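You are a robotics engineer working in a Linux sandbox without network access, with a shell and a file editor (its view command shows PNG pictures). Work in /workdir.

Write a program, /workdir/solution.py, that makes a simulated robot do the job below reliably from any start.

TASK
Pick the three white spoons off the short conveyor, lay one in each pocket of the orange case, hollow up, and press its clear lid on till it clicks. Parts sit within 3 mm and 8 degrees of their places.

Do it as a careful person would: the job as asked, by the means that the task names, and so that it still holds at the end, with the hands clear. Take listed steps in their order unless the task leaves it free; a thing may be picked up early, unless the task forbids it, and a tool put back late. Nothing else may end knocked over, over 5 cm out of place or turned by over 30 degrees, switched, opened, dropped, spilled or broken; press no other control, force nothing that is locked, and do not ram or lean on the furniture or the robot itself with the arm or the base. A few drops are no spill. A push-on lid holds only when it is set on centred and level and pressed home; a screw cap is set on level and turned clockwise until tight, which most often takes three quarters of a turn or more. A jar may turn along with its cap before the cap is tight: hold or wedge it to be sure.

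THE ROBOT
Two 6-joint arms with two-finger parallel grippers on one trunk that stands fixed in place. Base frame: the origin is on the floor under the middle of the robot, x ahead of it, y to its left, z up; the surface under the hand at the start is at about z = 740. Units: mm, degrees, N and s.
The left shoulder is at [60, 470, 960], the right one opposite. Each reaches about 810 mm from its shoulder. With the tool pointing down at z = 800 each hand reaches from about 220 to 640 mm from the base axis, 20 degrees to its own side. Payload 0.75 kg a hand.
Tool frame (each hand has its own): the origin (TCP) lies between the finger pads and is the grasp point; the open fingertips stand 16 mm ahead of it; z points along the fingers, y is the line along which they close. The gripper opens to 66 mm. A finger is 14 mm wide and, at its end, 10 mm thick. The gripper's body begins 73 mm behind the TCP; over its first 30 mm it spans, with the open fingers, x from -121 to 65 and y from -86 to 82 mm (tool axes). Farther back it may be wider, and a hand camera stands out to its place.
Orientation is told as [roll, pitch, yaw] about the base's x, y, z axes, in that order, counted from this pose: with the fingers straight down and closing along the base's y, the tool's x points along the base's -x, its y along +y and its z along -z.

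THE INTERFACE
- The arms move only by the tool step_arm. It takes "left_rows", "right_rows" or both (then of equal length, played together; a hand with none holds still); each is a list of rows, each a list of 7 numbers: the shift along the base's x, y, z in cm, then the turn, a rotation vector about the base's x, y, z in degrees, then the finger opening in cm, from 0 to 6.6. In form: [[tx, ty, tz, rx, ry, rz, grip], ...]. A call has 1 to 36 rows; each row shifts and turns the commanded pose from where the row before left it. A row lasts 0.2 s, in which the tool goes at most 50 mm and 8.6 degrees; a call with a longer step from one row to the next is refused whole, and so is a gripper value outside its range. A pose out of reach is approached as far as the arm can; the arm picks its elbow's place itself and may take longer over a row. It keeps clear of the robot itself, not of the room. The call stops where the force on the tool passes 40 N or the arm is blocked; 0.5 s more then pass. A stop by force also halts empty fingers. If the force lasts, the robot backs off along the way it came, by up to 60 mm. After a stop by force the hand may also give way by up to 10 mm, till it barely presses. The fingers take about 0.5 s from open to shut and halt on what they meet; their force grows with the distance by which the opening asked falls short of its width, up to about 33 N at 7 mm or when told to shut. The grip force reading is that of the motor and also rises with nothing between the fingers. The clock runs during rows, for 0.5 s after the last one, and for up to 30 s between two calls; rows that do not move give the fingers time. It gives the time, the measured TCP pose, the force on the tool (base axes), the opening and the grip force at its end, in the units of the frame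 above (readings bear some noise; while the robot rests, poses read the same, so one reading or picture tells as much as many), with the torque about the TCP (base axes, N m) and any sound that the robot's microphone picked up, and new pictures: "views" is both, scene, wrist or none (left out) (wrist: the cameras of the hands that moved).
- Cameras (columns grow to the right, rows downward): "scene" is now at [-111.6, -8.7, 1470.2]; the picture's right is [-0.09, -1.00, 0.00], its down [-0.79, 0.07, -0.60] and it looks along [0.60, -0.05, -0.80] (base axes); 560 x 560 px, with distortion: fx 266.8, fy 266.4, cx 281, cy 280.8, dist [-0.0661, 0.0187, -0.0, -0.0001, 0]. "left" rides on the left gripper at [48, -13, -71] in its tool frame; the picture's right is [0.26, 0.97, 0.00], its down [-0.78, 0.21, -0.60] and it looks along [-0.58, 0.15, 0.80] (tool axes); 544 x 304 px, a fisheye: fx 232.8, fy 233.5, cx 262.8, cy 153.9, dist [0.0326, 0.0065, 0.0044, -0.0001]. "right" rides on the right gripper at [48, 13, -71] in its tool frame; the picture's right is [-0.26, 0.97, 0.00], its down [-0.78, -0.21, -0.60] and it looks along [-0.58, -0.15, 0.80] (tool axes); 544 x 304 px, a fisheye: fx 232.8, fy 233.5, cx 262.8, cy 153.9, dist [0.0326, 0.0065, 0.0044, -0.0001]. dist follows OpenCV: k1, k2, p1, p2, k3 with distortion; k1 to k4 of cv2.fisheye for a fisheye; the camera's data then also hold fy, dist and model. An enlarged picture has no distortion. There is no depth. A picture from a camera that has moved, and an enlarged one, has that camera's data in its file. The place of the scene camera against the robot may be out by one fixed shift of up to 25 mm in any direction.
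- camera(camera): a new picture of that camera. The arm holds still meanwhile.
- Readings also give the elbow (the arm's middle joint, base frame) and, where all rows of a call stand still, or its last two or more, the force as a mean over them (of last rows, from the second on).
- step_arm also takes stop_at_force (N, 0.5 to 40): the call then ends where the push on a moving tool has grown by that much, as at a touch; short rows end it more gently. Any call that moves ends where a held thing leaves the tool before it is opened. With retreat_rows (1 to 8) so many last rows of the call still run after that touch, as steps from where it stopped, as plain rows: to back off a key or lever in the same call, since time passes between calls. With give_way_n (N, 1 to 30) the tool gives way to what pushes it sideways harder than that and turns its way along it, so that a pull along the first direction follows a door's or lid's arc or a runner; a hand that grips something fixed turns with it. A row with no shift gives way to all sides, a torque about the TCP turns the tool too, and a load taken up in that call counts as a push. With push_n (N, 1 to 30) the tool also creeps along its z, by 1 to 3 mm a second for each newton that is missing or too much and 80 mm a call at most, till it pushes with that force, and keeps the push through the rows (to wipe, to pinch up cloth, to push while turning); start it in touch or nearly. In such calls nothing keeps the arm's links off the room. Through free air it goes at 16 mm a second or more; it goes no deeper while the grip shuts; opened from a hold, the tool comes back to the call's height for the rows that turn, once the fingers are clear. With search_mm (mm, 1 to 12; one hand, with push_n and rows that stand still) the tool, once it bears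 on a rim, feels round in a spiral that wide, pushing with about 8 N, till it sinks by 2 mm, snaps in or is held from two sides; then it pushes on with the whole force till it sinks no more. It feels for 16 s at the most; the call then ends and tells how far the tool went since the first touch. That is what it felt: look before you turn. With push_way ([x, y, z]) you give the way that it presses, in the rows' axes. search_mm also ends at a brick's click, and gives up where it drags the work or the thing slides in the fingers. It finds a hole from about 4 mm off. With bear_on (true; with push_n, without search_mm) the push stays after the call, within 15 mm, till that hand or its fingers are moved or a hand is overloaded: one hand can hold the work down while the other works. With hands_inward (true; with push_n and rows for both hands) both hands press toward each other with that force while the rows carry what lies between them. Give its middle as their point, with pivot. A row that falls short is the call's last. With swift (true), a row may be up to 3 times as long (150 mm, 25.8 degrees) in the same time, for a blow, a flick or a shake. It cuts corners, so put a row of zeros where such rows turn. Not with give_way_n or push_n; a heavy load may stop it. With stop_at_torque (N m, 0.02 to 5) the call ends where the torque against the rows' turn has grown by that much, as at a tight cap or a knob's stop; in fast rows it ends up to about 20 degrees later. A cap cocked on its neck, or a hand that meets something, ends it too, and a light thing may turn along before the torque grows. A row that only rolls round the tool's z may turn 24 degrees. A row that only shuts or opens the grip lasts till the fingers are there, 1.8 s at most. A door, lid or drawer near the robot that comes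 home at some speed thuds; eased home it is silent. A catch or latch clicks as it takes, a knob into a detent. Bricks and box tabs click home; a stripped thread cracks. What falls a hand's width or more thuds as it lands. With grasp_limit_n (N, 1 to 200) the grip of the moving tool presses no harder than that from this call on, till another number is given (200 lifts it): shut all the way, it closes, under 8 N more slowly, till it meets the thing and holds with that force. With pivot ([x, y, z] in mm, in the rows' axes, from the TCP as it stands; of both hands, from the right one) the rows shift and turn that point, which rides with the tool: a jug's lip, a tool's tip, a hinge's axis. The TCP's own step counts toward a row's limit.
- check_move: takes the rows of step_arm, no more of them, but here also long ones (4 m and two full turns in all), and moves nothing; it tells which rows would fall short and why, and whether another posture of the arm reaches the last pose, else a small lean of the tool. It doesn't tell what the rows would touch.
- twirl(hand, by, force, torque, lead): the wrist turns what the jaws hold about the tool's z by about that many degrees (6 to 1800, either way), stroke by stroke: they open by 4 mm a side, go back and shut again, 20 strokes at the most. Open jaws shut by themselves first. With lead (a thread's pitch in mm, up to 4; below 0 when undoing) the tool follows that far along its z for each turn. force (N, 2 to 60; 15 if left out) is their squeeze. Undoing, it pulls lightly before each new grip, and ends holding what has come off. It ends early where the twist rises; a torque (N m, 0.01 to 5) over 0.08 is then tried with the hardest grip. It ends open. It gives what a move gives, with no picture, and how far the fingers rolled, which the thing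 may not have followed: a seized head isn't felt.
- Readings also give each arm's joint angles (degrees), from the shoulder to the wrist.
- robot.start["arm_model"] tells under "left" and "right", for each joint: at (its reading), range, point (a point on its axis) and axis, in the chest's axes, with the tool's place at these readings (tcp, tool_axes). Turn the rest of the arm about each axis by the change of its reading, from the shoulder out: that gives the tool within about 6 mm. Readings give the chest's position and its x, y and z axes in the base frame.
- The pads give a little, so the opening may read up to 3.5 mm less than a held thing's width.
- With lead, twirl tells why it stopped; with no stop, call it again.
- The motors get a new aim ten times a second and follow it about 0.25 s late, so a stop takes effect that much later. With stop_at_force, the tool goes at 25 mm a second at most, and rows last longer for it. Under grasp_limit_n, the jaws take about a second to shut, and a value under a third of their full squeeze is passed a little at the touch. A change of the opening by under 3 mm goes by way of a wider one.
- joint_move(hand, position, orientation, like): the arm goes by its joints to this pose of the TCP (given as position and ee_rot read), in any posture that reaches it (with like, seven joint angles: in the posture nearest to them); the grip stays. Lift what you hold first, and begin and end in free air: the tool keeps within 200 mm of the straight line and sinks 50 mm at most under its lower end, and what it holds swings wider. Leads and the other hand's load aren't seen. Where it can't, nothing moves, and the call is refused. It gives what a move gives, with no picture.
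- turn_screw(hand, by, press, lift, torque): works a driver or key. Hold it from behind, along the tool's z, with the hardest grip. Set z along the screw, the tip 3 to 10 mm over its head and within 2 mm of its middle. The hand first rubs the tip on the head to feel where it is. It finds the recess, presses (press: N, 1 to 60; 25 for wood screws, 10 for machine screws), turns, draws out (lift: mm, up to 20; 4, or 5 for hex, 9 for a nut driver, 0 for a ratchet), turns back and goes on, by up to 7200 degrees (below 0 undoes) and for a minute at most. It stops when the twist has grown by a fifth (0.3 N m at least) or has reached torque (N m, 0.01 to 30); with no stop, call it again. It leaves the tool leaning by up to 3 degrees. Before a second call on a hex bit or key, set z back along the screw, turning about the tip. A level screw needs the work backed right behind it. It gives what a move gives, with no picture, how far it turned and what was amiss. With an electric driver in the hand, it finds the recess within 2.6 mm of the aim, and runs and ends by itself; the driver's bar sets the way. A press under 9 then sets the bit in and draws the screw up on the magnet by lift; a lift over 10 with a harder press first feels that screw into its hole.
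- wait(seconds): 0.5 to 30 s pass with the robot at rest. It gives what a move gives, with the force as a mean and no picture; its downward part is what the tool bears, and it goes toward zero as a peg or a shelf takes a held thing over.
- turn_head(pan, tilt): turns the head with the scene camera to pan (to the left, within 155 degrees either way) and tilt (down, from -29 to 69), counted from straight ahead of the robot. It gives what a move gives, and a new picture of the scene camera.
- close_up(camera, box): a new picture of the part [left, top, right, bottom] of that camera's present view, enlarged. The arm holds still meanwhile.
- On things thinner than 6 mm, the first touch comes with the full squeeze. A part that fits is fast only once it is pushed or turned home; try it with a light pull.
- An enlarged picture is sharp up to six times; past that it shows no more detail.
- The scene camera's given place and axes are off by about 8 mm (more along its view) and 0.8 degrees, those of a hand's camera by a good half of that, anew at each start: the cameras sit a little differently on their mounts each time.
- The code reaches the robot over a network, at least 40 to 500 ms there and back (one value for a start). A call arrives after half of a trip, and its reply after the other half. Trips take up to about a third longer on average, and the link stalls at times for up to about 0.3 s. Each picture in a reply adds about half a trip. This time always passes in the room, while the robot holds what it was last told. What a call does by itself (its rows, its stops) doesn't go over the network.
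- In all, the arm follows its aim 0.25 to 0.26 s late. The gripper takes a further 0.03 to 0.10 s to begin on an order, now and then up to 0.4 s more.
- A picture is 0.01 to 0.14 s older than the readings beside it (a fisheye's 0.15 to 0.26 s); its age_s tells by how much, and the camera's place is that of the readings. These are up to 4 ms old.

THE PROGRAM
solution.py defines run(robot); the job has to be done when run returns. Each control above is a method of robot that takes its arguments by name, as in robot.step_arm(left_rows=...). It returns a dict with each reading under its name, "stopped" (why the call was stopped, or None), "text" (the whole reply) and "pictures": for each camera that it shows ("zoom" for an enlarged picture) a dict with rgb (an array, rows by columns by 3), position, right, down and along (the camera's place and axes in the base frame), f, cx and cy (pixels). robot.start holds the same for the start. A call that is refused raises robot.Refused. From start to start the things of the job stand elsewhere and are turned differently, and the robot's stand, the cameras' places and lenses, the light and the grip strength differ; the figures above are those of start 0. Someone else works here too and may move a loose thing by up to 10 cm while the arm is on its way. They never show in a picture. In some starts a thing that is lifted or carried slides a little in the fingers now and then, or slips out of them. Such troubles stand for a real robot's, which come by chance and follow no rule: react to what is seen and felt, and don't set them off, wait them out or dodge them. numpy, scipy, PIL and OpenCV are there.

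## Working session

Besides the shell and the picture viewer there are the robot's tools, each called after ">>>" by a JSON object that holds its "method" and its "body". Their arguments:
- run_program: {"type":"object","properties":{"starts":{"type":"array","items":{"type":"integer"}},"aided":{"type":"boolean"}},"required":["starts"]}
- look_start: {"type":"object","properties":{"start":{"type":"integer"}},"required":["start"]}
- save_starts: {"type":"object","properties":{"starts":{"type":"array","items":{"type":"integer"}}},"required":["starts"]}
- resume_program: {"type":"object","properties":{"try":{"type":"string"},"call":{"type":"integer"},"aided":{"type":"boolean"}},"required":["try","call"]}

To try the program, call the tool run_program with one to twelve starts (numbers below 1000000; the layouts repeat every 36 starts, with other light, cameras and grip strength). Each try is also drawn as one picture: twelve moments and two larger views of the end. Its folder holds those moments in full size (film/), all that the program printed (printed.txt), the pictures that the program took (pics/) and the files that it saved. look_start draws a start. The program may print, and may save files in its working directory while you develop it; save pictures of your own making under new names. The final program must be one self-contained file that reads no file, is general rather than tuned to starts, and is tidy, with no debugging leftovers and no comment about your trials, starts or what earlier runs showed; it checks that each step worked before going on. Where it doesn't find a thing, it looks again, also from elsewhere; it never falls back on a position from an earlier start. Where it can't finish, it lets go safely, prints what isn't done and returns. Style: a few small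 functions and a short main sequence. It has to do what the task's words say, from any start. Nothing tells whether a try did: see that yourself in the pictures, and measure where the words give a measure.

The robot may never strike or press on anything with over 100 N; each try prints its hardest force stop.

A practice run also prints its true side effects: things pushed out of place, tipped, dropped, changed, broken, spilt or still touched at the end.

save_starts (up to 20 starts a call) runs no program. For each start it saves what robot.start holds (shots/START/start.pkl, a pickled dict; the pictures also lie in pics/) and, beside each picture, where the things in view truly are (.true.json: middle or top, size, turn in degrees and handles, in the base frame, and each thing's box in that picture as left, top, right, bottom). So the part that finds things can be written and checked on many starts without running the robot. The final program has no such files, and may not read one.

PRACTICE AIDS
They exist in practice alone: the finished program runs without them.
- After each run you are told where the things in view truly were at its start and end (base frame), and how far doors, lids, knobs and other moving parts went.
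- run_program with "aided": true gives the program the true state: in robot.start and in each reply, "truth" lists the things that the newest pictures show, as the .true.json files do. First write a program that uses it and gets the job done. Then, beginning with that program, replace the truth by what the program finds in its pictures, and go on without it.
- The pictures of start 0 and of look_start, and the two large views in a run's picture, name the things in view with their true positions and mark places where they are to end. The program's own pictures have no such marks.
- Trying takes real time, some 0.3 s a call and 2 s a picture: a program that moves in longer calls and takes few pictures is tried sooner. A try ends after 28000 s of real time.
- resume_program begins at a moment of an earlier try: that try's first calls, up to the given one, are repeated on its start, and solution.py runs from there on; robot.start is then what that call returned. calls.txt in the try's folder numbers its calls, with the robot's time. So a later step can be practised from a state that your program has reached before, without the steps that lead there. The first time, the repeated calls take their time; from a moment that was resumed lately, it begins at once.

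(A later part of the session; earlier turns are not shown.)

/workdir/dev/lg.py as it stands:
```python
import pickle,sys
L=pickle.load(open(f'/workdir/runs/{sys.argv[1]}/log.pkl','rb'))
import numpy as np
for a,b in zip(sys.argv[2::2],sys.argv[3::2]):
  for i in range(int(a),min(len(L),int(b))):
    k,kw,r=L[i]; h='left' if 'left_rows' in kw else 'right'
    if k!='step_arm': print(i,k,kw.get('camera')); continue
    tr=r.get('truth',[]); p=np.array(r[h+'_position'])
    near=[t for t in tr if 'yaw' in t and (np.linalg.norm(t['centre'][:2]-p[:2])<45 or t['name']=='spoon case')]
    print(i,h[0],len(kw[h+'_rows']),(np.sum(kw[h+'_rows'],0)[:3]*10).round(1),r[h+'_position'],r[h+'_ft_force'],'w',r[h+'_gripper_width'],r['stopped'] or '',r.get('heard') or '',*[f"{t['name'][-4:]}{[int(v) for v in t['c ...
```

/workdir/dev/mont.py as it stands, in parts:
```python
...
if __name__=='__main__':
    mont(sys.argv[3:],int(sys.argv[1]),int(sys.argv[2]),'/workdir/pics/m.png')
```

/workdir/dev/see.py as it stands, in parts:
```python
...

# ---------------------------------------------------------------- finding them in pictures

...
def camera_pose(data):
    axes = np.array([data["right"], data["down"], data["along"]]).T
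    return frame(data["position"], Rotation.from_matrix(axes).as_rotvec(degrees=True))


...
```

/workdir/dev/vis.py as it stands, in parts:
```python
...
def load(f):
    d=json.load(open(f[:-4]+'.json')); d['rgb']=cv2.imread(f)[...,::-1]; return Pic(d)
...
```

>>> {"method": "run_program", "body": {"starts": [65,77,78,79,80,81,82,83,84,85,86,87], "aided": true}}

```text
start 65: the program ran to its end; ended at 432 s after 187 calls; force stops 0; side effects: none; picture: runs/031_start65/film.png
truly, at the start (base frame, mm): spoon case middle [332.0, 282.0, 750.0], turned -109.0 degrees; long spoon middle [486.0, 332.0, 814.0], turned -95.0 degrees; long spoon middle [486.0, 85.0, 814.0], turned 44.0 degrees; long spoon middle [466.0, -14.0, 814.0], turned -91.0 degrees; case lid middle [354.0, 49.0, 757.0], turned -70.0 degrees; long scorched spoon middle [505.0, 195.0, 814.0], turned 38.0 degrees
truly, at the end (base frame, mm): spoon case middle [329.0, 289.0, 750.0], turned -109.0 degrees; long spoon middle [349.0, 345.0, 758.0], turned -19.0 degrees; long spoon middle [329.0, 288.0, 758.0], turned -20.0 degrees; long spoon middle [311.0, 231.0, 758.0], turned -16.0 degrees; case lid middle [329.0, 289.0, 771.0], turned -109.0 degrees; long scorched spoon middle [505.0, 195.0, 814.0], turned 38.0 degrees; door lever middle [672.0, 761.0, 1021.0], turned to -0.0 degrees (shut 0.0, open 40.0)
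truly, parts that move: door lever turns from 0 (shut) to 40 (open) degrees: -0 at the start, -0 to -0 on the way, -0 at the end
Done: th 1 setbacks

start 77: the program ran to its end; ended at 366 s after 158 calls; force stops 0; side effects: none; picture: runs/031_start77/film.png
truly, at the start (base frame, mm): spoon case middle [382.0, 71.0, 750.0], turned 103.0 degrees; long spoon middle [555.0, 189.0, 814.0], turned 131.0 degrees; long spoon middle [548.0, -35.0, 814.0], turned 175.0 degrees; long spoon middle [556.0, -141.0, 814.0], turned -78.0 degrees; case lid middle [368.0, -174.0, 757.0], turned -91.0 degrees; long scorched spoon middle [550.0, -250.0, 814.0], turned -160.0 degrees; long scorched spoon middle [555.0, 45.0, 814.0], turned 38.0 degrees
truly, at the end (base frame, mm): spoon case middle [377.0, 72.0, 750.0], turned 103.0 degrees; long spoon middle [364.0, 130.0, 758.0], turned -167.0 degrees; long spoon middle [377.0, 72.0, 758.0], turned -166.0 degrees; long spoon middle [390.0, 13.0, 758.0], turned -167.0 degrees; case lid middle [377.0, 72.0, 771.0], turned -77.0 degrees; long scorched spoon middle [550.0, -250.0, 814.0], turned -160.0 degrees; door lever middle [722.0, 611.0, 1021.0], turned to -0.0 degrees (shut 0.0, open 40.0)
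truly, parts that move: door lever turns from 0 (shut) to 40 (open) degrees: -0 at the start, -0 to -0 on the way, -0 at the end
Done: th 1 setbacks

start 78: the program ran to its end; ended at 593 s after 232 calls; force stops 0; side effects: none; picture: runs/031_start78/film.png
truly, at the start (base frame, mm): spoon case middle [344.0, 207.0, 750.0], turned 103.0 degrees; long spoon middle [479.0, 258.0, 814.0], turned -159.0 degrees; long spoon middle [485.0, 2.0, 814.0], turned 157.0 degrees; long spoon middle [506.0, -109.0, 814.0], turned -11.0 degrees; case lid middle [356.0, -82.0, 757.0], turned -103.0 degrees; long scorched spoon middle [500.0, -200.0, 814.0], turned -160.0 degrees; long scorched spoon middle [505.0, 95.0, 814.0], turned 38.0 degrees
truly, at the end (base frame, mm): spoon case middle [334.0, 210.0, 750.0], turned 100.0 degrees; long spoon middle [323.0, 269.0, 758.0], turned -169.0 degrees; long spoon middle [334.0, 209.0, 758.0], turned -169.0 degrees; long spoon middle [345.0, 150.0, 758.0], turned -170.0 degrees; case lid middle [334.0, 210.0, 771.0], turned -79.0 degrees; door lever middle [672.0, 661.0, 1021.0], turned to -0.0 degrees (shut 0.0, open 40.0); long scorched spoon middle [500.0, -200.0, 814.0], turned -160.0 degrees
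truly, parts that move: door lever turns from 0 (shut) to 40 (open) degrees: -0 at the start, -0 to -0 on the way, -0 at the end
Done: th 1 setbacks

start 79: the program ran to its end; ended at 1521 s after 486 calls; force stops 0; side effects: none; picture: runs/031_start79/film.png
truly, at the start (base frame, mm): spoon case middle [385.0, -81.0, 750.0], turned 100.0 degrees; long spoon middle [500.0, 72.0, 814.0], turned -169.0 degrees; long spoon middle [505.0, -105.0, 814.0], turned -47.0 degrees; long spoon middle [500.0, -201.0, 814.0], turned -70.0 degrees; case lid middle [343.0, -326.0, 757.0], turned 75.0 degrees; long scorched spoon middle [505.0, -5.0, 814.0], turned 38.0 degrees; long scorched spoon middle [500.0, -300.0, 814.0], turned -160.0 degrees
truly, at the end (base frame, mm): spoon case middle [361.0, -86.0, 750.0], turned 89.0 degrees; long spoon middle [362.0, -25.0, 758.0], turned 178.0 degrees; long spoon middle [510.0, -82.0, 814.0], turned -96.0 degrees; long spoon middle [358.0, -146.0, 758.0], turned 179.0 degrees; case lid middle [343.0, -326.0, 757.0], turned 75.0 degrees; long scorched spoon middle [500.0, -300.0, 814.0], turned -160.0 degrees; door lever middle [672.0, 562.0, 1021.0], turned to -0.0 degrees (shut 0.0, open 40.0)
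truly, parts that move: door lever turns from 0 (shut) to 40 (open) degrees: -0 at the start, -0 to -0 on the way, -0 at the end
Not done 19 setbacks

start 80: the program ran to its end; ended at 670 s after 272 calls; force stops 0; side effects: none; picture: runs/031_start80/film.png
truly, at the start (base frame, mm): spoon case middle [392.0, 93.0, 750.0], turned 82.0 degrees; long spoon middle [524.0, 260.0, 814.0], turned 132.0 degrees; long spoon middle [494.0, 42.0, 814.0], turned -117.0 degrees; long spoon middle [510.0, -61.0, 814.0], turned -73.0 degrees; case lid middle [349.0, -132.0, 757.0], turned 104.0 degrees; long scorched spoon middle [505.0, 145.0, 814.0], turned 38.0 degrees; long scorched spoon middle [500.0, -150.0, 814.0], turned -160.0 degrees
truly, at the end (base frame, mm): spoon case middle [352.0, 106.0, 750.0], turned 92.0 degrees; long spoon middle [349.0, 163.0, 758.0], turned -177.0 degrees; long spoon middle [355.0, 46.0, 758.0], turned -177.0 degrees; long spoon middle [352.0, 105.0, 758.0], turned -178.0 degrees; case lid middle [352.0, 106.0, 771.0], turned -88.0 degrees; door lever middle [672.0, 711.0, 1021.0], turned to -0.0 degrees (shut 0.0, open 40.0); long scorched spoon middle [500.0, -150.0, 814.0], turned -160.0 degrees; long scorched spoon middle [505.0, 145.0, 814.0], turned 38.0 degrees
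truly, parts that move: door lever turns from 0 (shut) to 40 (open) degrees: -0 at the start, -0 to -0 on the way, -0 at the end
Done: th 3 setbacks

start 81: the program ran to its end; ended at 868 s after 294 calls; force stops 0; side effects: none; picture: runs/031_start81/film.png
truly, at the start (base frame, mm): spoon case middle [352.0, 345.0, 750.0], turned -104.0 degrees; long spoon middle [469.0, 338.0, 814.0], turned -130.0 degrees; long spoon middle [502.0, 96.0, 814.0], turned 163.0 degrees; long spoon middle [484.0, -12.0, 814.0], turned 92.0 degrees; case lid middle [313.0, 2.0, 757.0], turned -90.0 degrees; long scorched spoon middle [505.0, 195.0, 814.0], turned 38.0 degrees
truly, at the end (base frame, mm): spoon case middle [340.0, 346.0, 750.0], turned -98.0 degrees; long spoon middle [349.0, 406.0, 758.0], turned -8.0 degrees; long spoon middle [340.0, 345.0, 758.0], turned -8.0 degrees; long spoon middle [332.0, 285.0, 758.0], turned -7.0 degrees; case lid middle [313.0, 2.0, 757.0], turned -90.0 degrees; long scorched spoon middle [507.0, 198.0, 814.0], turned 26.0 degrees; door lever middle [672.0, 761.0, 1021.0], turned to -0.0 degrees (shut 0.0, open 40.0)
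truly, parts that move: door lever turns from 0 (shut) to 40 (open) degrees: -0 at the start, -0 to -0 on the way, -0 at the end
Not done 13 setbacks

start 82: the program ran to its end; ended at 424 s after 185 calls; force stops 0; side effects: none; picture: runs/031_start82/film.png
truly, at the start (base frame, mm): spoon case middle [361.0, 147.0, 750.0], turned 101.0 degrees; long spoon middle [504.0, 257.0, 814.0], turned -32.0 degrees; long spoon middle [490.0, -15.0, 814.0], turned 168.0 degrees; long spoon middle [510.0, -120.0, 814.0], turned 85.0 degrees; case lid middle [347.0, -103.0, 757.0], turned -104.0 degrees; long scorched spoon middle [500.0, -200.0, 814.0], turned -160.0 degrees; long scorched spoon middle [505.0, 95.0, 814.0], turned 38.0 degrees
truly, at the end (base frame, mm): spoon case middle [343.0, 149.0, 750.0], turned 97.0 degrees; long spoon middle [336.0, 208.0, 758.0], turned -173.0 degrees; long spoon middle [350.0, 90.0, 758.0], turned -173.0 degrees; long spoon middle [343.0, 149.0, 758.0], turned -173.0 degrees; case lid middle [343.0, 149.0, 771.0], turned -83.0 degrees; door lever middle [672.0, 661.0, 1021.0], turned to -0.0 degrees (shut 0.0, open 40.0); long scorched spoon middle [500.0, -200.0, 814.0], turned -160.0 degrees
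truly, parts that move: door lever turns from 0 (shut) to 40 (open) degrees: -0 at the start, -0 to -0 on the way, -0 at the end
Done: th 0 setbacks

start 83: the program ran to its end; ended at 347 s after 156 calls; force stops 0; side effects: none; picture: runs/031_start83/film.png
truly, at the start (base frame, mm): spoon case middle [342.0, 88.0, 750.0], turned -84.0 degrees; long spoon middle [472.0, 222.0, 814.0], turned -85.0 degrees; long spoon middle [454.0, 10.0, 814.0], turned 108.0 degrees; long spoon middle [484.0, -104.0, 814.0], turned -85.0 degrees; case lid middle [375.0, -136.0, 757.0], turned -112.0 degrees; long scorched spoon middle [500.0, -200.0, 814.0], turned -160.0 degrees; long scorched spoon middle [505.0, 95.0, 814.0], turned 38.0 degrees
truly, at the end (base frame, mm): spoon case middle [335.0, 93.0, 750.0], turned -84.0 degrees; long spoon middle [329.0, 152.0, 758.0], turned 6.0 degrees; long spoon middle [337.0, 92.0, 758.0], turned 6.0 degrees; long spoon middle [342.0, 34.0, 758.0], turned 6.0 degrees; case lid middle [335.0, 93.0, 771.0], turned -84.0 degrees; door lever middle [672.0, 661.0, 1021.0], turned to -0.0 degrees (shut 0.0, open 40.0); long scorched spoon middle [500.0, -200.0, 814.0], turned -160.0 degrees
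truly, parts that move: door lever turns from 0 (shut) to 40 (open) degrees: -0 at the start, -0 to -0 on the way, -0 at the end
Done: th 0 setbacks

start 84: the program ran to its end; ended at 366 s after 118 calls; force stops 0; side effects: none; picture: runs/031_start84/film.png
truly, at the start (base frame, mm): spoon case middle [357.0, 11.0, 750.0], turned 62.0 degrees; long spoon middle [498.0, 157.0, 814.0], turned 75.0 degrees; long spoon middle [487.0, -38.0, 814.0], turned 161.0 degrees; long spoon middle [500.0, -168.0, 814.0], turned -78.0 degrees; case lid middle [355.0, -288.0, 757.0], turned -61.0 degrees; long scorched spoon middle [505.0, 45.0, 814.0], turned 38.0 degrees; long scorched spoon middle [500.0, -250.0, 814.0], turned -160.0 degrees
truly, at the end (base frame, mm): spoon case middle [436.0, -44.0, 750.0], turned 65.0 degrees; long spoon middle [498.0, 157.0, 814.0], turned 75.0 degrees; long spoon middle [487.0, -38.0, 814.0], turned 161.0 degrees; long spoon middle [500.0, -168.0, 814.0], turned -78.0 degrees; case lid middle [355.0, -288.0, 757.0], turned -61.0 degrees; door lever middle [672.0, 612.0, 1021.0], turned to -0.0 degrees (shut 0.0, open 40.0); long scorched spoon middle [500.0, -250.0, 814.0], turned -160.0 degrees
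truly, parts that move: door lever turns from 0 (shut) to 40 (open) degrees: -0 at the start, -0 to -0 on the way, -0 at the end
Not done 10 setbacks

start 85: the program ran to its end; ended at 477 s after 177 calls; force stops 0; side effects: none; picture: runs/031_start85/film.png
truly, at the start (base frame, mm): spoon case middle [386.0, 86.0, 750.0], turned -76.0 degrees; long spoon middle [547.0, 138.0, 814.0], turned -114.0 degrees; long spoon middle [556.0, -50.0, 814.0], turned 18.0 degrees; long spoon middle [542.0, -162.0, 814.0], turned -76.0 degrees; case lid middle [400.0, -206.0, 757.0], turned -100.0 degrees; long scorched spoon middle [550.0, -250.0, 814.0], turned -160.0 degrees; long scorched spoon middle [555.0, 45.0, 814.0], turned 38.0 degrees
truly, at the end (base frame, mm): spoon case middle [379.0, 89.0, 750.0], turned -77.0 degrees; long spoon middle [367.0, 147.0, 758.0], turned 13.0 degrees; long spoon middle [394.0, 30.0, 758.0], turned 14.0 degrees; long spoon middle [381.0, 89.0, 758.0], turned 14.0 degrees; case lid middle [379.0, 89.0, 771.0], turned -77.0 degrees; long scorched spoon middle [550.0, -250.0, 814.0], turned -160.0 degrees; door lever middle [722.0, 611.0, 1021.0], turned to -0.0 degrees (shut 0.0, open 40.0)
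truly, parts that move: door lever turns from 0 (shut) to 40 (open) degrees: -0 at the start, -0 to -0 on the way, -0 at the end
Done: th 1 setbacks

start 86: the program ran to its end; ended at 762 s after 288 calls; force stops 0; side effects: none; picture: runs/031_start86/film.png
truly, at the start (base frame, mm): spoon case middle [360.0, 139.0, 750.0], turned -69.0 degrees; long spoon middle [514.0, 183.0, 814.0], turned 45.0 degrees; long spoon middle [537.0, -12.0, 814.0], turned -112.0 degrees; long spoon middle [493.0, -126.0, 814.0], turned -178.0 degrees; case lid middle [345.0, -172.0, 757.0], turned -118.0 degrees; long scorched spoon middle [500.0, -200.0, 814.0], turned -160.0 degrees; long scorched spoon middle [505.0, 95.0, 814.0], turned 38.0 degrees
truly, at the end (base frame, mm): spoon case middle [337.0, 135.0, 750.0], turned -78.0 degrees; long spoon middle [326.0, 193.0, 758.0], turned 12.0 degrees; long spoon middle [350.0, 77.0, 758.0], turned 13.0 degrees; long spoon middle [338.0, 136.0, 758.0], turned 12.0 degrees; case lid middle [337.0, 135.0, 771.0], turned -78.0 degrees; door lever middle [672.0, 661.0, 1021.0], turned to -0.0 degrees (shut 0.0, open 40.0); long scorched spoon middle [500.0, -200.0, 814.0], turned -160.0 degrees
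truly, parts that move: door lever turns from 0 (shut) to 40 (open) degrees: -0 at the start, -0 to -0 on the way, -0 at the end
Done: th 4 setbacks

start 87: the program ran to its end; ended at 433 s after 181 calls; force stops 0; side effects: none; picture: runs/031_start87/film.png
truly, at the start (base frame, mm): spoon case middle [335.0, 67.0, 750.0], turned -89.0 degrees; long spoon middle [482.0, 186.0, 814.0], turned -4.0 degrees; long spoon middle [487.0, -23.0, 814.0], turned 164.0 degrees; long spoon middle [508.0, -115.0, 814.0], turned 94.0 degrees; case lid middle [334.0, -166.0, 757.0], turned 90.0 degrees; long scorched spoon middle [500.0, -200.0, 814.0], turned -160.0 degrees; long scorched spoon middle [505.0, 95.0, 814.0], turned 38.0 degrees
truly, at the end (base frame, mm): spoon case middle [329.0, 72.0, 750.0], turned -89.0 degrees; long spoon middle [330.0, 132.0, 758.0], turned 1.0 degrees; long spoon middle [328.0, 72.0, 758.0], turned 1.0 degrees; long spoon middle [330.0, 12.0, 758.0], turned 0.0 degrees; case lid middle [329.0, 72.0, 771.0], turned 91.0 degrees; door lever middle [672.0, 662.0, 1021.0], turned to -0.0 degrees (shut 0.0, open 40.0); long scorched spoon middle [500.0, -200.0, 814.0], turned -160.0 degrees
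truly, parts that move: door lever turns from 0 (shut) to 40 (open) degrees: -0 at the start, -0 to -0 on the way, -0 at the end
Done: th 0 setbacks
```

```bash
cd /workdir/dev; python3 j.py 031
```

```text
031_start65 Done: th  [+0.5 +0.7 z758 y0 t0] [+0.9 +0.3 z758 y-1 t0] [+0.7 +1.9 z758 y3 t0] lid z771 case moved 8 0
      the spoon has not gone down into its pocket | 64 long spoon (355.4 338.1 753.5 y-19.4 r0.9 p-0.3) d [ 2.6 -0.7  0.2 -0.3] 0.91 true [354.0, 338.0, 758.0] y-19.0 t0
031_start77 Done: th  [-0.6 -0.4 z758 y0 t0] [+0.0 +0.0 z758 y1 t0] [-0.4 +0.6 z758 y0 t0] lid z771 case moved 5 0
      a thing is no longer where it was | 44 FAILED spot long spoon expected (546.9 186.7 809.9 y133.1 r0.0 p0.0) last (517.3 194.4 809.9 y108.9 r0.1 p-0.3) 0.07 true [551.0, 238.0, 811.0] y12
031_start78 Done: th  [+0.0 +0.6 z758 y1 t0] [-1.0 +0.2 z758 y1 t0] [-1.0 -0.4 z758 y0 t0] lid z771 case moved 10 -3
      the spoon has not gone down into its pocket | 98 long spoon (332.3 205.4 754.2 y-170.5 r-1.4 p1.0) d [-2.4  0.4  1.4  0.2] 0.77 true [337.0, 206.0, 758.0] y-169.0 t0
031_start79 Not done  [+1.0 +0.1 z758 y-1 t0] [+6.6 -148.9 z814 y85 t180] [-0.0 +2.0 z758 y0 t0] lid z757 case moved 25 -11
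      # 130 294.1 stopped in row 12 (right hand): the held thing left the tool; the commanded pose is now th
      stopped in row 12 (right hand): the held thin | # 130 294.1 stopped in row 12 (right hand): the held thing left the tool; the commanded pose is now th
      something holds the fingers up | settle 142 3 [-0.6  0.7  4.9  0.1 -0.1  0.1] [-1.2, -0.6, -1.1]
      # 156 367.6 stopped in row 1 (right hand): the held thing left the tool; the commanded pose is now the
      stopped in row 1 (right hand): the held thing | # 156 367.6 stopped in row 1 (right hand): the held thing left the tool; the commanded pose is now the
      something holds the fingers up | settle 182 3 [ 0.8  1.   4.7  0.4  0.1 -0.1] [-1.5, 0.1, -0.3]
      the fingers missed the spoon | settle 196 4 [-1.4 -1.2  3.6 -0.3  0.4  0.3] [-4.2, -3.1, -0.8]
      something holds the fingers up | settle 239 3 [ 1.6  1.4  4.7  0.4 -0.4 -0.1] [7.9, 7.1, -1.2]
      something holds the fingers up | settle 252 3 [ 0.3  0.6  4.6  0.4 -0.1  0.2] [-4.9, -5.0, -0.9]
      # 284 733.1 stopped in row 2 (right hand): the held thing left the tool; the commanded pose is now the
      stopped in row 2 (right hand): the held thing | # 284 733.1 stopped in row 2 (right hand): the held thing left the tool; the commanded pose is now the
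      something holds the fingers up | settle 296 3 [ 0.7  1.6  4.8  0.4 -0.3  0.1] [4.5, 3.7, -2.1]
      a thing is no longer where it was | 326 FAILED spot long spoon expected (441.8 -335.4 809.7 y85.7 r0.0 p0.0) last (436.1 -138.1 810.0 y92.2 r-0.2 p-0.4) 0.12 true [358.0, -146.0, 758.0] 
      a thing is no longer where it was | 342 FAILED spot long spoon expected (342.7 -39.2 757.0 y67.1 r0.0 p0.0) last (354.2 -26.0 756.7 y17.0 r-1.8 p-7.6) 0.19 true [362.0, -25.0, 758.0] y17
      a thing does not look as expected | 369 FAILED confirm long spoon expected (-2.3 0.0 20.1 y-0.0 r0.0 p-10.0) last (-2.0 -0.1 19.9 y-0.3 r0.2 p-10.2) 0.01 true [362.0, -25.0, 758.0] y178.
      a thing is no longer where it was | 386 FAILED spot long spoon expected (510.7 -72.5 809.8 y62.8 r0.0 p0.0) last (517.5 -87.8 809.0 y85.4 r-7.3 p-0.8) 0.20 true [510.0, -82.0, 814.0] y-9
      a thing is no longer where it was | 403 FAILED spot long spoon expected (342.8 -39.2 757.0 y67.1 r0.0 p0.0) last (351.7 -27.1 756.8 y20.9 r-0.3 p-4.1) 0.23 true [362.0, -25.0, 758.0] y17
      a thing is no longer where it was | 419 FAILED spot long spoon expected (342.5 -38.7 757.0 y66.0 r0.0 p0.0) last (348.2 -30.4 757.0 y38.3 r-0.3 p-0.3) 0.10 true [362.0, -25.0, 758.0] y17
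      a thing is no longer where it was | 436 FAILED spot long spoon expected (438.0 201.1 810.0 y84.7 r0.0 p0.0) last (450.7 206.2 809.4 y99.6 r-0.2 p-10.5) 0.17 true [362.0, -25.0, 758.0] y1
      a thing is no longer where it was | 452 FAILED spot long spoon expected (529.7 201.5 809.9 y75.0 r0.0 p0.0) last (508.0 207.8 809.9 y51.2 r0.4 p-0.0) 0.04 true [510.0, -82.0, 814.0] y-96
      a thing is no longer where it was | 468 FAILED spot long spoon expected (342.8 -39.2 757.0 y67.0 r0.0 p0.0) last (347.1 -30.2 757.0 y35.6 r-0.4 p-0.1) 0.15 true [362.0, -25.0, 758.0] y17
      a thing is no longer where it was | 485 FAILED spot long spoon expected (529.3 201.2 810.0 y76.4 r0.0 p0.0) last (438.3 -92.3 810.1 y-87.1 r-0.9 p0.5) 0.12 true [510.0, -82.0, 814.0] y-9
031_start80 Done: th  [-2.9 +1.0 z758 y1 t0] [-0.1 -0.9 z758 y1 t0] [-1.0 +0.0 z758 y0 t0] lid z771 case moved 42 10
      the spoon has not gone down into its pocket | 117 long spoon (359.9 29.6 754.3 y-178.8 r-0.9 p-0.5) d [-4.1 -0.9  0.6 -0.6] 0.75 true [358.0, 32.0, 758.0] y-178.0 t0
      the spoon has not gone down into its pocket | 141 long spoon (360.4 94.0 754.5 y-175.7 r-0.2 p0.3) d [-2.  -2.1  0.9  2.8] 0.78 true [357.0, 96.0, 758.0] y-175.0 t0
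      the lid has slid in the fingers | 227 spoon case (361.4 95.7 738.0 y91.6 r0.0 p-0.0) d [-0.1 -1.5  0.6  0. ] 0.51 true [359.0, 99.0, 750.0] y92.0 t0
031_start81 Not done  [-0.7 +0.6 z758 y0 t0] [+1.0 +0.1 z758 y0 t0] [+1.5 +0.6 z758 y1 t180] lid z757 case moved 12 6
      # 112 275.0 stopped in row 9 (left hand): the held thing left the tool; the commanded pose is now the
      stopped in row 9 (left hand): the held thing  | # 112 275.0 stopped in row 9 (left hand): the held thing left the tool; the commanded pose is now the
      something holds the fingers up | settle 137 2 [ 2.3 -2.1  9.8 -0.4 -0.7  0. ] [6.2, -5.2, 0.8]
      something holds the fingers up | settle 148 2 [ 2.7 -2.2  9.5 -0.6 -0.8  0.1] [6.5, -6.2, 0.5]
      the spoon has not gone down into its pocket | 188 long spoon (325.4 280.6 751.9 y-6.3 r-8.6 p-4.2) d [-2.7 -1.3 -1.3  3.9] 0.55 true [331.0, 289.0, 758.0] y-8.0 t180
      the fingers missed the spoon | settle 198 1 [-0.8  0.1 -0.4  0.3  0.2 -0.5] [-0.1, -0.5, 3.2]
      the fingers missed the spoon | settle 213 3 [-0.7  0.4 -0.1  0.   0.2  0.1] [-3.5, 1.3, 2.2]
      a thing is no longer where it was | 224 FAILED spot long spoon expected (331.3 272.7 757.0 y174.7 r0.0 p0.0) last (339.5 279.1 756.1 y173.9 r-12.2 p-3.5) 0.25 true [332.0, 285.0, 758.0] 
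      a thing is no longer where it was | 232 FAILED spot long spoon expected (331.2 272.7 757.0 y174.6 r0.0 p0.0) last (338.9 278.6 756.2 y176.0 r-10.4 p-1.9) 0.19 true [332.0, 285.0, 758.0] 
      a thing is no longer where it was | 239 FAILED spot long spoon expected (331.5 272.8 757.0 y174.5 r0.0 p0.0) last (334.6 275.5 756.3 y174.2 r11.3 p1.3) 0.42 true [332.0, 285.0, 758.0] y-
      a thing is no longer where it was | 245 FAILED spot long spoon expected (331.3 272.7 757.0 y174.4 r0.0 p0.0) last (335.3 275.1 756.3 y174.5 r11.6 p3.2) 0.35 true [332.0, 285.0, 758.0] y-
      a thing is no longer where it was | 261 FAILED spot long spoon expected (333.6 271.2 757.0 y173.1 r0.0 p0.0) last (335.3 275.2 756.1 y174.1 r11.6 p3.2) 0.33 true [332.0, 285.0, 758.0] y-
      a thing is no longer where it was | 277 FAILED spot long spoon expected (333.2 272.3 756.9 y173.7 r0.0 p0.0) last (334.9 275.4 756.1 y174.3 r11.1 p3.6) 0.38 true [332.0, 285.0, 758.0] y-
      a thing is no longer where it was | 293 FAILED spot long spoon expected (417.3 384.5 810.0 y63.3 r0.0 p0.0) last (445.3 414.5 810.3 y53.5 r0.4 p2.5) 0.09 true [349.0, 406.0, 758.0] y-8.0
031_start82 Done: th  [-0.6 -0.2 z758 y0 t0] [+0.6 +0.2 z758 y0 t0] [+0.0 +0.0 z758 y0 t0] lid z771 case moved 18 -4
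031_start83 Done: th  [+0.7 +0.2 z758 y0 t0] [+1.2 +1.9 z758 y0 t0] [-0.6 +0.8 z758 y0 t0] lid z771 case moved 9 0
031_start84 Not done  [+28.4 +28.8 z814 y-80 t0] [+27.0 -43.7 z814 y6 t0] [-25.3 -110.4 z814 y127 t0] lid z757 case moved 96 3
      no hand reaches the thing that has to be slid | survey 55 159.1 case (434.6 -40.0 740.2 y65.3 r0.1 p-0.1) lid (356.9 -281.1 740.0 y119.7 r0.0 p-0.0) [(495, 157, 810, 74), (483, -34, 811, 160), (496,
      the case, the lid or a white spoon is not to  | survey 57 159.1 case False lid False [] set()
      the case, the lid or a white spoon is not to  | survey 69 205.8 case False lid False [] set()
      no hand reaches the thing that has to be slid | survey 82 237.7 case (434.6 -40.1 740.2 y65.3 r0.1 p-0.1) lid (356.9 -281.1 740.0 y119.7 r0.0 p-0.0) [(495, 157, 810, 74), (496, -161, 810, -78), (483
      the case, the lid or a white spoon is not to  | survey 84 237.7 case False lid False [] set()
      the case, the lid or a white spoon is not to  | survey 96 284.4 case False lid False [] set()
      no hand reaches the thing that has to be slid | survey 109 316.4 case (434.6 -40.1 740.2 y65.3 r0.1 p-0.1) lid (356.9 -281.0 740.0 y119.8 r0.0 p-0.0) [(495, 157, 810, 74), (483, -34, 811, 160), (496
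      no hand reaches the thing that has to be slid | survey 112 316.4 case (434.6 -40.1 740.2 y65.3 r0.1 p-0.1) lid (356.9 -281.0 740.0 y120.0 r0.0 p-0.0) [(495, 157, 810, 74), (483, -34, 811, 160), (496
      no hand reaches the thing that has to be slid | survey 115 316.4 case (434.6 -40.1 740.2 y65.3 r0.1 p-0.1) lid (356.9 -281.0 740.0 y119.9 r0.0 p-0.0) [(495, 157, 810, 74), (483, -34, 811, 160), (496
      no hand reaches the thing that has to be slid | survey 118 316.4 case (434.6 -40.1 740.2 y65.3 r0.1 p-0.1) lid (356.9 -281.0 740.0 y119.8 r0.0 p-0.0) [(495, 157, 810, 74), (483, -34, 811, 160), (496
031_start85 Done: th  [+0.8 +1.4 z758 y0 t0] [+0.9 +1.3 z758 y1 t0] [+0.4 +1.9 z758 y1 t0] lid z771 case moved 8 -1
      a thing is no longer where it was | 44 FAILED spot long spoon expected (542.8 137.5 809.9 y-115.8 r0.0 p-0.0) last (433.4 168.2 739.9 y166.3 r-0.5 p-1.0) 0.05 true [560.0, 193.0, 814.0] 
031_start86 Done: th  [+1.0 +1.3 z758 y0 t0] [-0.6 +0.7 z758 y1 t0] [-0.8 +1.2 z758 y0 t0] lid z771 case moved 23 -9
      a thing is no longer where it was | 127 FAILED spot long spoon expected (536.5 -12.8 809.9 y-113.4 r0.0 p-0.0) last (542.2 -5.3 809.4 y-111.4 r-0.6 p1.4) 0.11 true [537.0, -12.0, 814.0] 
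      a thing is no longer where it was | 134 FAILED spot long spoon expected (536.5 -12.8 809.9 y-113.4 r0.0 p-0.0) last (542.3 -5.0 809.5 y-111.7 r-1.5 p1.0) 0.10 true [537.0, -12.0, 814.0] 
      # 207 572.9 stopped in row 10 (right hand): the held thing left the tool; the commanded pose is now th
      stopped in row 10 (right hand): the held thin | # 207 572.9 stopped in row 10 (right hand): the held thing left the tool; the commanded pose is now th
      the lid has slid in the fingers | 244 spoon case (342.5 128.6 737.9 y-78.0 r0.2 p-0.0) d [-0.2 -0.4  1.2  0. ] 0.72 true [342.0, 131.0, 750.0] y-78.0 t0
031_start87 Done: th  [+0.0 +2.0 z758 y0 t0] [-0.0 -1.0 z758 y0 t0] [+0.0 -0.0 z758 y-1 t0] lid z771 case moved 8 0
```

```bash
cd /workdir/dev; f() { cut -c1-250 ../runs/031_start$1/dbg.txt | sed -n "$2" | sed 's/ lid ([^)]*)//'; }; f 79 '/^plan 12[0-9]/,/^plan 14/p'; python3 lg.py 031_start79 128 133; echo; f 81 '/^plan 10[0-9]/,/^plan 14/p'; python3 lg.py 031_start81 110 115; echo; f 84 '1,4p'
```

```text
plan 120 spoon right cost 0.6 from (511.7 -102.7 809.9 y-47.2 r0.0 p0.0) lean 10 roll 0 to (368.1 -83.2 754.2 y178.7 r0.1 p0.0) 0
    122 long spoon (512.1 -103.0 810.9 y-47.0 r0.0 p0.0) d [ 0.4 -0.3  1.   0.2] 0.79 true [505.0, -105.0, 814.0] y-47.0 t0
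    124 long spoon (511.9 -103.3 811.1 y-47.1 r1.4 p2.7) d [-0.2 -0.4  0.2 -0. ] 0.76 true [505.0, -105.0, 814.0] y-47.0 t0
      settle 127 3 [ 0.1 -1.   0.8 -0.1 -0.1 -0.4] [-9.3, -10.4, 0.6]
    gripped 128 32.9 7.3
  # 130 294.1 stopped in row 12 (right hand): the held thing left the tool; the commanded pose is now th 
Starting the step again: stopped in row 12 (right hand): the held thing left the tool; the commanded pose is now the measured one
survey 135 301.1 case (368.1 -83.2 740.2 y88.7 r0.0 p-0.0) [(502, -91, 810, -66)] {0, 2}
plan 135 spoon right cost 0.7 from (501.8 -91.4 809.6 y-66.1 r0.0 p0.0) lean 10 roll 0 to (368.2 -83.2 754.2 y178.7 r0.0 p0.0) 0
    137 long spoon (507.7 -91.3 806.7 y-74.3 r0.0 p0.0) d [ 5.9  0.1 -2.9 -8.3] 0.78 true [502.0, -94.0, 814.0] y-76.0 t180
    139 long spoon (509.1 -91.5 804.2 y-76.8 r2.4 p-2.5) d [ 1.3 -0.1 -2.5 -2.5] 0.87 true [502.0, -94.0, 814.0] y-76.0 t180
      settle 142 3 [-0.6  0.7  4.9  0.1 -0.1  0.1] [-1.2, -0.6, -1.1]
Starting the step again: something holds the fingers up
survey 148 335.4 case (368.1 -83.2 740.2 y88.7 r0.0 p-0.1) [(502, -91, 810, -66)] {0, 2}
plan 148 spoon right cost 0.4 from (501.9 -91.4 809.6 y-66.1 r0.0 p0.0) lean -10 roll 0 to (368.1 -83.2 754.2 y178.7 r0.1 p0.0) 0
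128 r 2 [0. 0. 0.] [509.2, -109.0, 829.6] [-10.0, -8.8, 0.8] w 32.9   case[361, -86, 750] 89 t0 poon[505, -105, 814] -48 t0
129 r 5 [ 1.7  1.7 53.3] [510.2, -107.6, 865.3] [0.8, 0.9, -4.3] w 32.9   case[361, -86, 750] 89 t0 poon[506, -104, 850] -47 t0
130 r 24 [-129.6   17.2    2.5] [457.5, -93.7, 876.3] [-8.6, -8.3, -0.4] w 15.1 stopped in row 12 (right hand): the held thing left the tool; the commanded pose is now the measured one  case[361, -86, 750] 89 t0 poon[502, -94, 814] -76 t180
131 r 2 [0. 0. 0.] [458.7, -93.5, 876.4] [-7.0, -6.3, -0.6] w 0.9   case[361, -86, 750] 89 t0 poon[502, -94, 814] -76 t180
132 r 27 [-136.3 -409.5  124.3] [328.7, -500.5, 1006.7] [7.3, 0.8, 1.3] w 66.0   case[361, -86, 750] 89 t0

plan 103 spoon left cost 1.6 from (470.1 -16.2 809.9 y90.6 r0.0 p0.0) lean 20 roll 0 to (449.1 85.0 810.0 y90.0 r0.0 p0.0) None
    105 long spoon (475.0 -22.0 808.6 y91.0 r0.0 p0.0) d [ 4.9 -5.8 -1.2  0.4] 0.73 true [484.0, -12.0, 814.0] y92.0 t0
    107 long spoon (475.4 -22.0 808.6 y91.2 r1.2 p-0.9) d [ 0.3 -0.  -0.   0.2] 0.77 true [484.0, -12.0, 814.0] y92.0 t0
      settle 109 2 [ 0.8  0.6  0.3 -0.  -0.1  0.3] [-8.2, 7.3, 2.5]
    gripped 110 33.0 7.3
  # 112 275.0 stopped in row 9 (left hand): the held thing left the tool; the commanded pose is now the  
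Starting the step again: stopped in row 9 (left hand): the held thing left the tool; the commanded pose is now the measured one
survey 117 281.4 case (338.4 341.0 740.1 y-99.5 r0.1 p0.0) [(454, 174, 810, -82)] {0, 1}
    119 long spoon (461.7 172.9 808.9 y-85.4 r0.0 p0.0) d [ 7.5 -1.5 -1.2 -3.5] 0.44 true [463.0, 183.0, 819.0] y-84.0 t165
      settle 124 4 [ 0.9  0.   0.4 -0.1 -0.3  0. ] [8.7, -4.1, -2.9]
    slid 126 left (477.5 220.0 828.4 y-108.5 r0.0 p10.0) [ -8.5 -31.9   0. ]
survey 131 319.9 case (338.4 341.0 740.1 y-99.5 r0.1 p0.0) [(446, 152, 810, -81)] {0, 1}
plan 131 spoon left cost -0.5 from (446.3 152.4 810.0 y-80.8 r0.0 p0.0) lean -0 roll 0 to (328.4 281.8 754.1 y-9.5 r-0.0 p0.1) 0
    133 long spoon (452.9 152.8 808.1 y-70.1 r0.0 p0.0) d [ 6.6  0.4 -1.8 10.7] 0.60 true [461.0, 161.0, 814.0] y-72.0 t180
    135 long spoon (453.8 152.5 805.6 y-70.4 r-6.2 p-4.4) d [ 0.9 -0.3 -2.5 -0.1] 0.62 true [461.0, 161.0, 814.0] y-72.0 t180
      settle 137 2 [ 2.3 -2.1  9.8 -0.4 -0.7  0. ] [6.2, -5.2, 0.8]
Starting the step again: something holds the fingers up
survey 142 349.6 case (338.4 341.0 740.1 y-99.6 r0.1 p0.0) [(446, 152, 810, -81)] {0, 1}
plan 142 spoon left cost -0.4 from (446.3 152.4 810.0 y-80.8 r0.0 p0.0) lean -0 roll 0 to (328.4 281.8 754.1 y-9.6 r-0.0 p0.1) 0
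110 l 2 [0. 0. 0.] [485.5, -6.8, 826.4] [4.8, -4.2, 2.6] w 33.0   case[339, 348, 750] -98 t0 poon[486, -13, 814] 92 t0
111 l 5 [ 1.8 -1.5 57.3] [484.7, -6.0, 863.7] [1.2, -0.3, -4.2] w 33.0   case[339, 348, 750] -98 t0 poon[485, -13, 852] 91 t1
112 l 9 [-27.4 110.9   3.5] [456.4, 100.3, 879.7] [-1.4, 1.4, -0.4] w 12.1 stopped in row 9 (left hand): the held thing left the tool; the commanded pose is now the measured one  case[339, 348, 750] -98 t0
113 l 2 [0. 0. 0.] [456.4, 100.5, 879.7] [-2.3, 0.6, -0.6] w 0.0   case[339, 348, 750] -98 t0
114 l 23 [-129.4  409.   121.8] [331.1, 504.2, 1008.5] [6.0, -0.2, 0.4] w 66.1   case[339, 348, 750] -98 t0

calibrated 39 [array([-0.9, -0.1,  0.5,  0.6,  0.4,  0.4]), array([ 0.1, -0.1, -0.1,  0.7, -0.5,  1.1])] [array([ 7.3,  8.4,  1.3, -0.6,  0.1,  0.3]), array([ 0.4, -1.8, -3.5, -0.1,  0.3,  0. ])]
survey 42 104.6 case (357.8 13.1 740.0 y62.5 r0.0 p-0.0) [(495, 157, 810, 74), (483, -34, 811, 160), (496, -161, 810, -77)] set()
    45 spoon case (357.8 13.4 739.8 y62.5 r0.0 p-0.0) d [-0.   0.4 -0.2 -0. ] 0.88 true [357.0, 11.0, 750.0] y62.0 t0
      settle 47 1 [-0.1  0.8 -0.1  0.5  0.1 -0.1] [-3.7, 5.7, 3.5]
```

```bash
cd /workdir/dev; cat > p10.py <<'EOF'
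"""raw pictures: p10.py RUN:n[:x,y,half] ..."""
import pickle,sys,cv2,numpy as np
out=[];C={}
for a in sys.argv[1:]:
    r,n,*c=a.split(':')
    if r not in C: C[r]=pickle.load(open(f'/workdir/runs/{r}/log.pkl','rb'))
    P=C[r][int(n)][2]['pictures']['zoom']; im=np.array(P['rgb'])
    if c:
        x,y,z,h=map(float,c[0].split(',')); d=np.array([x,y,z])-P['position']; u,v,w=(d@np.array(P[k]) for k in('right','down','along'))
        im=cv2.getRectSubPix(im,(int(2*h*P['f']/w),)*2,(P['cx']+P['f']*u/w,P['cy']+P['f']*v/w))
    im=cv2.resize(im[...,::-1],(480,480),interpolation=cv2.INTER_CUBIC); cv2.putText(im,a[4:].split(':')[0]+':'+n,(5,25),0,.8,(0,255,255),2); out.append(im)
while len(out)%4 and len(out)>4: out.append(0*out[0])
cv2.imwrite('/workdir/pics/m.png',np.vstack([np.hstack(out[i:i+4]) for i in range(0,len(out),4)]))
EOF
grep -h "long spoon (" ../runs/031_start79/dbg.txt | cut -c1-140 | sed -n 7,16p
```

```text
    122 long spoon (512.1 -103.0 810.9 y-47.0 r0.0 p0.0) d [ 0.4 -0.3  1.   0.2] 0.79 true [505.0, -105.0, 814.0] y-47.0 t0
    124 long spoon (511.9 -103.3 811.1 y-47.1 r1.4 p2.7) d [-0.2 -0.4  0.2 -0. ] 0.76 true [505.0, -105.0, 814.0] y-47.0 t0
    137 long spoon (507.7 -91.3 806.7 y-74.3 r0.0 p0.0) d [ 5.9  0.1 -2.9 -8.3] 0.78 true [502.0, -94.0, 814.0] y-76.0 t180
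    139 long spoon (509.1 -91.5 804.2 y-76.8 r2.4 p-2.5) d [ 1.3 -0.1 -2.5 -2.5] 0.87 true [502.0, -94.0, 814.0] y-76.0 t180
    150 long spoon (509.0 -95.7 808.0 y-76.7 r0.0 p0.0) d [  7.1  -4.3  -1.6 -10.6] 0.75 true [502.0, -94.0, 814.0] y-76.0 t180
    152 long spoon (508.7 -93.5 805.1 y-76.7 r-1.1 p2.8) d [-0.3  2.2 -2.9 -0. ] 0.75 true [502.0, -94.0, 814.0] y-76.0 t180
    164 long spoon (511.3 -89.2 808.7 y-79.7 r0.0 p0.0) d [ 10.4   1.7  -0.9 -14.7] 0.52 true [502.0, -93.0, 814.0] y-77.0 t180
    177 long spoon (491.3 -89.8 807.4 y-99.8 r0.0 p-0.0) d [ 6.6 -0.9 -2.6  4.8] 0.81 true [484.0, -93.0, 814.0] y-98.0 t180
    179 long spoon (490.7 -90.2 804.6 y-98.8 r2.3 p-2.9) d [-0.6 -0.4 -2.8  1. ] 0.92 true [484.0, -93.0, 814.0] y-98.0 t180
    190 long spoon (492.0 -89.0 808.0 y-100.2 r0.0 p-0.0) d [ 8.1  1.  -2.  12.4] 0.46 true [484.0, -93.0, 814.0] y-98.0 t180
```

```bash
cd /workdir/dev; python3 p10.py 031_start79:122:509,-104,815,50 031_start79:137:506,-94,815,50 031_start79:139:506,-94,815,50 031_start79:179:488,-92,815,50 031_start81:119:462,176,815,50 031_start81:135:455,155,815,50 031_start81:188:330,283,760,60 031_start81:221:332,320,760,90
```

```text
(no output)
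```

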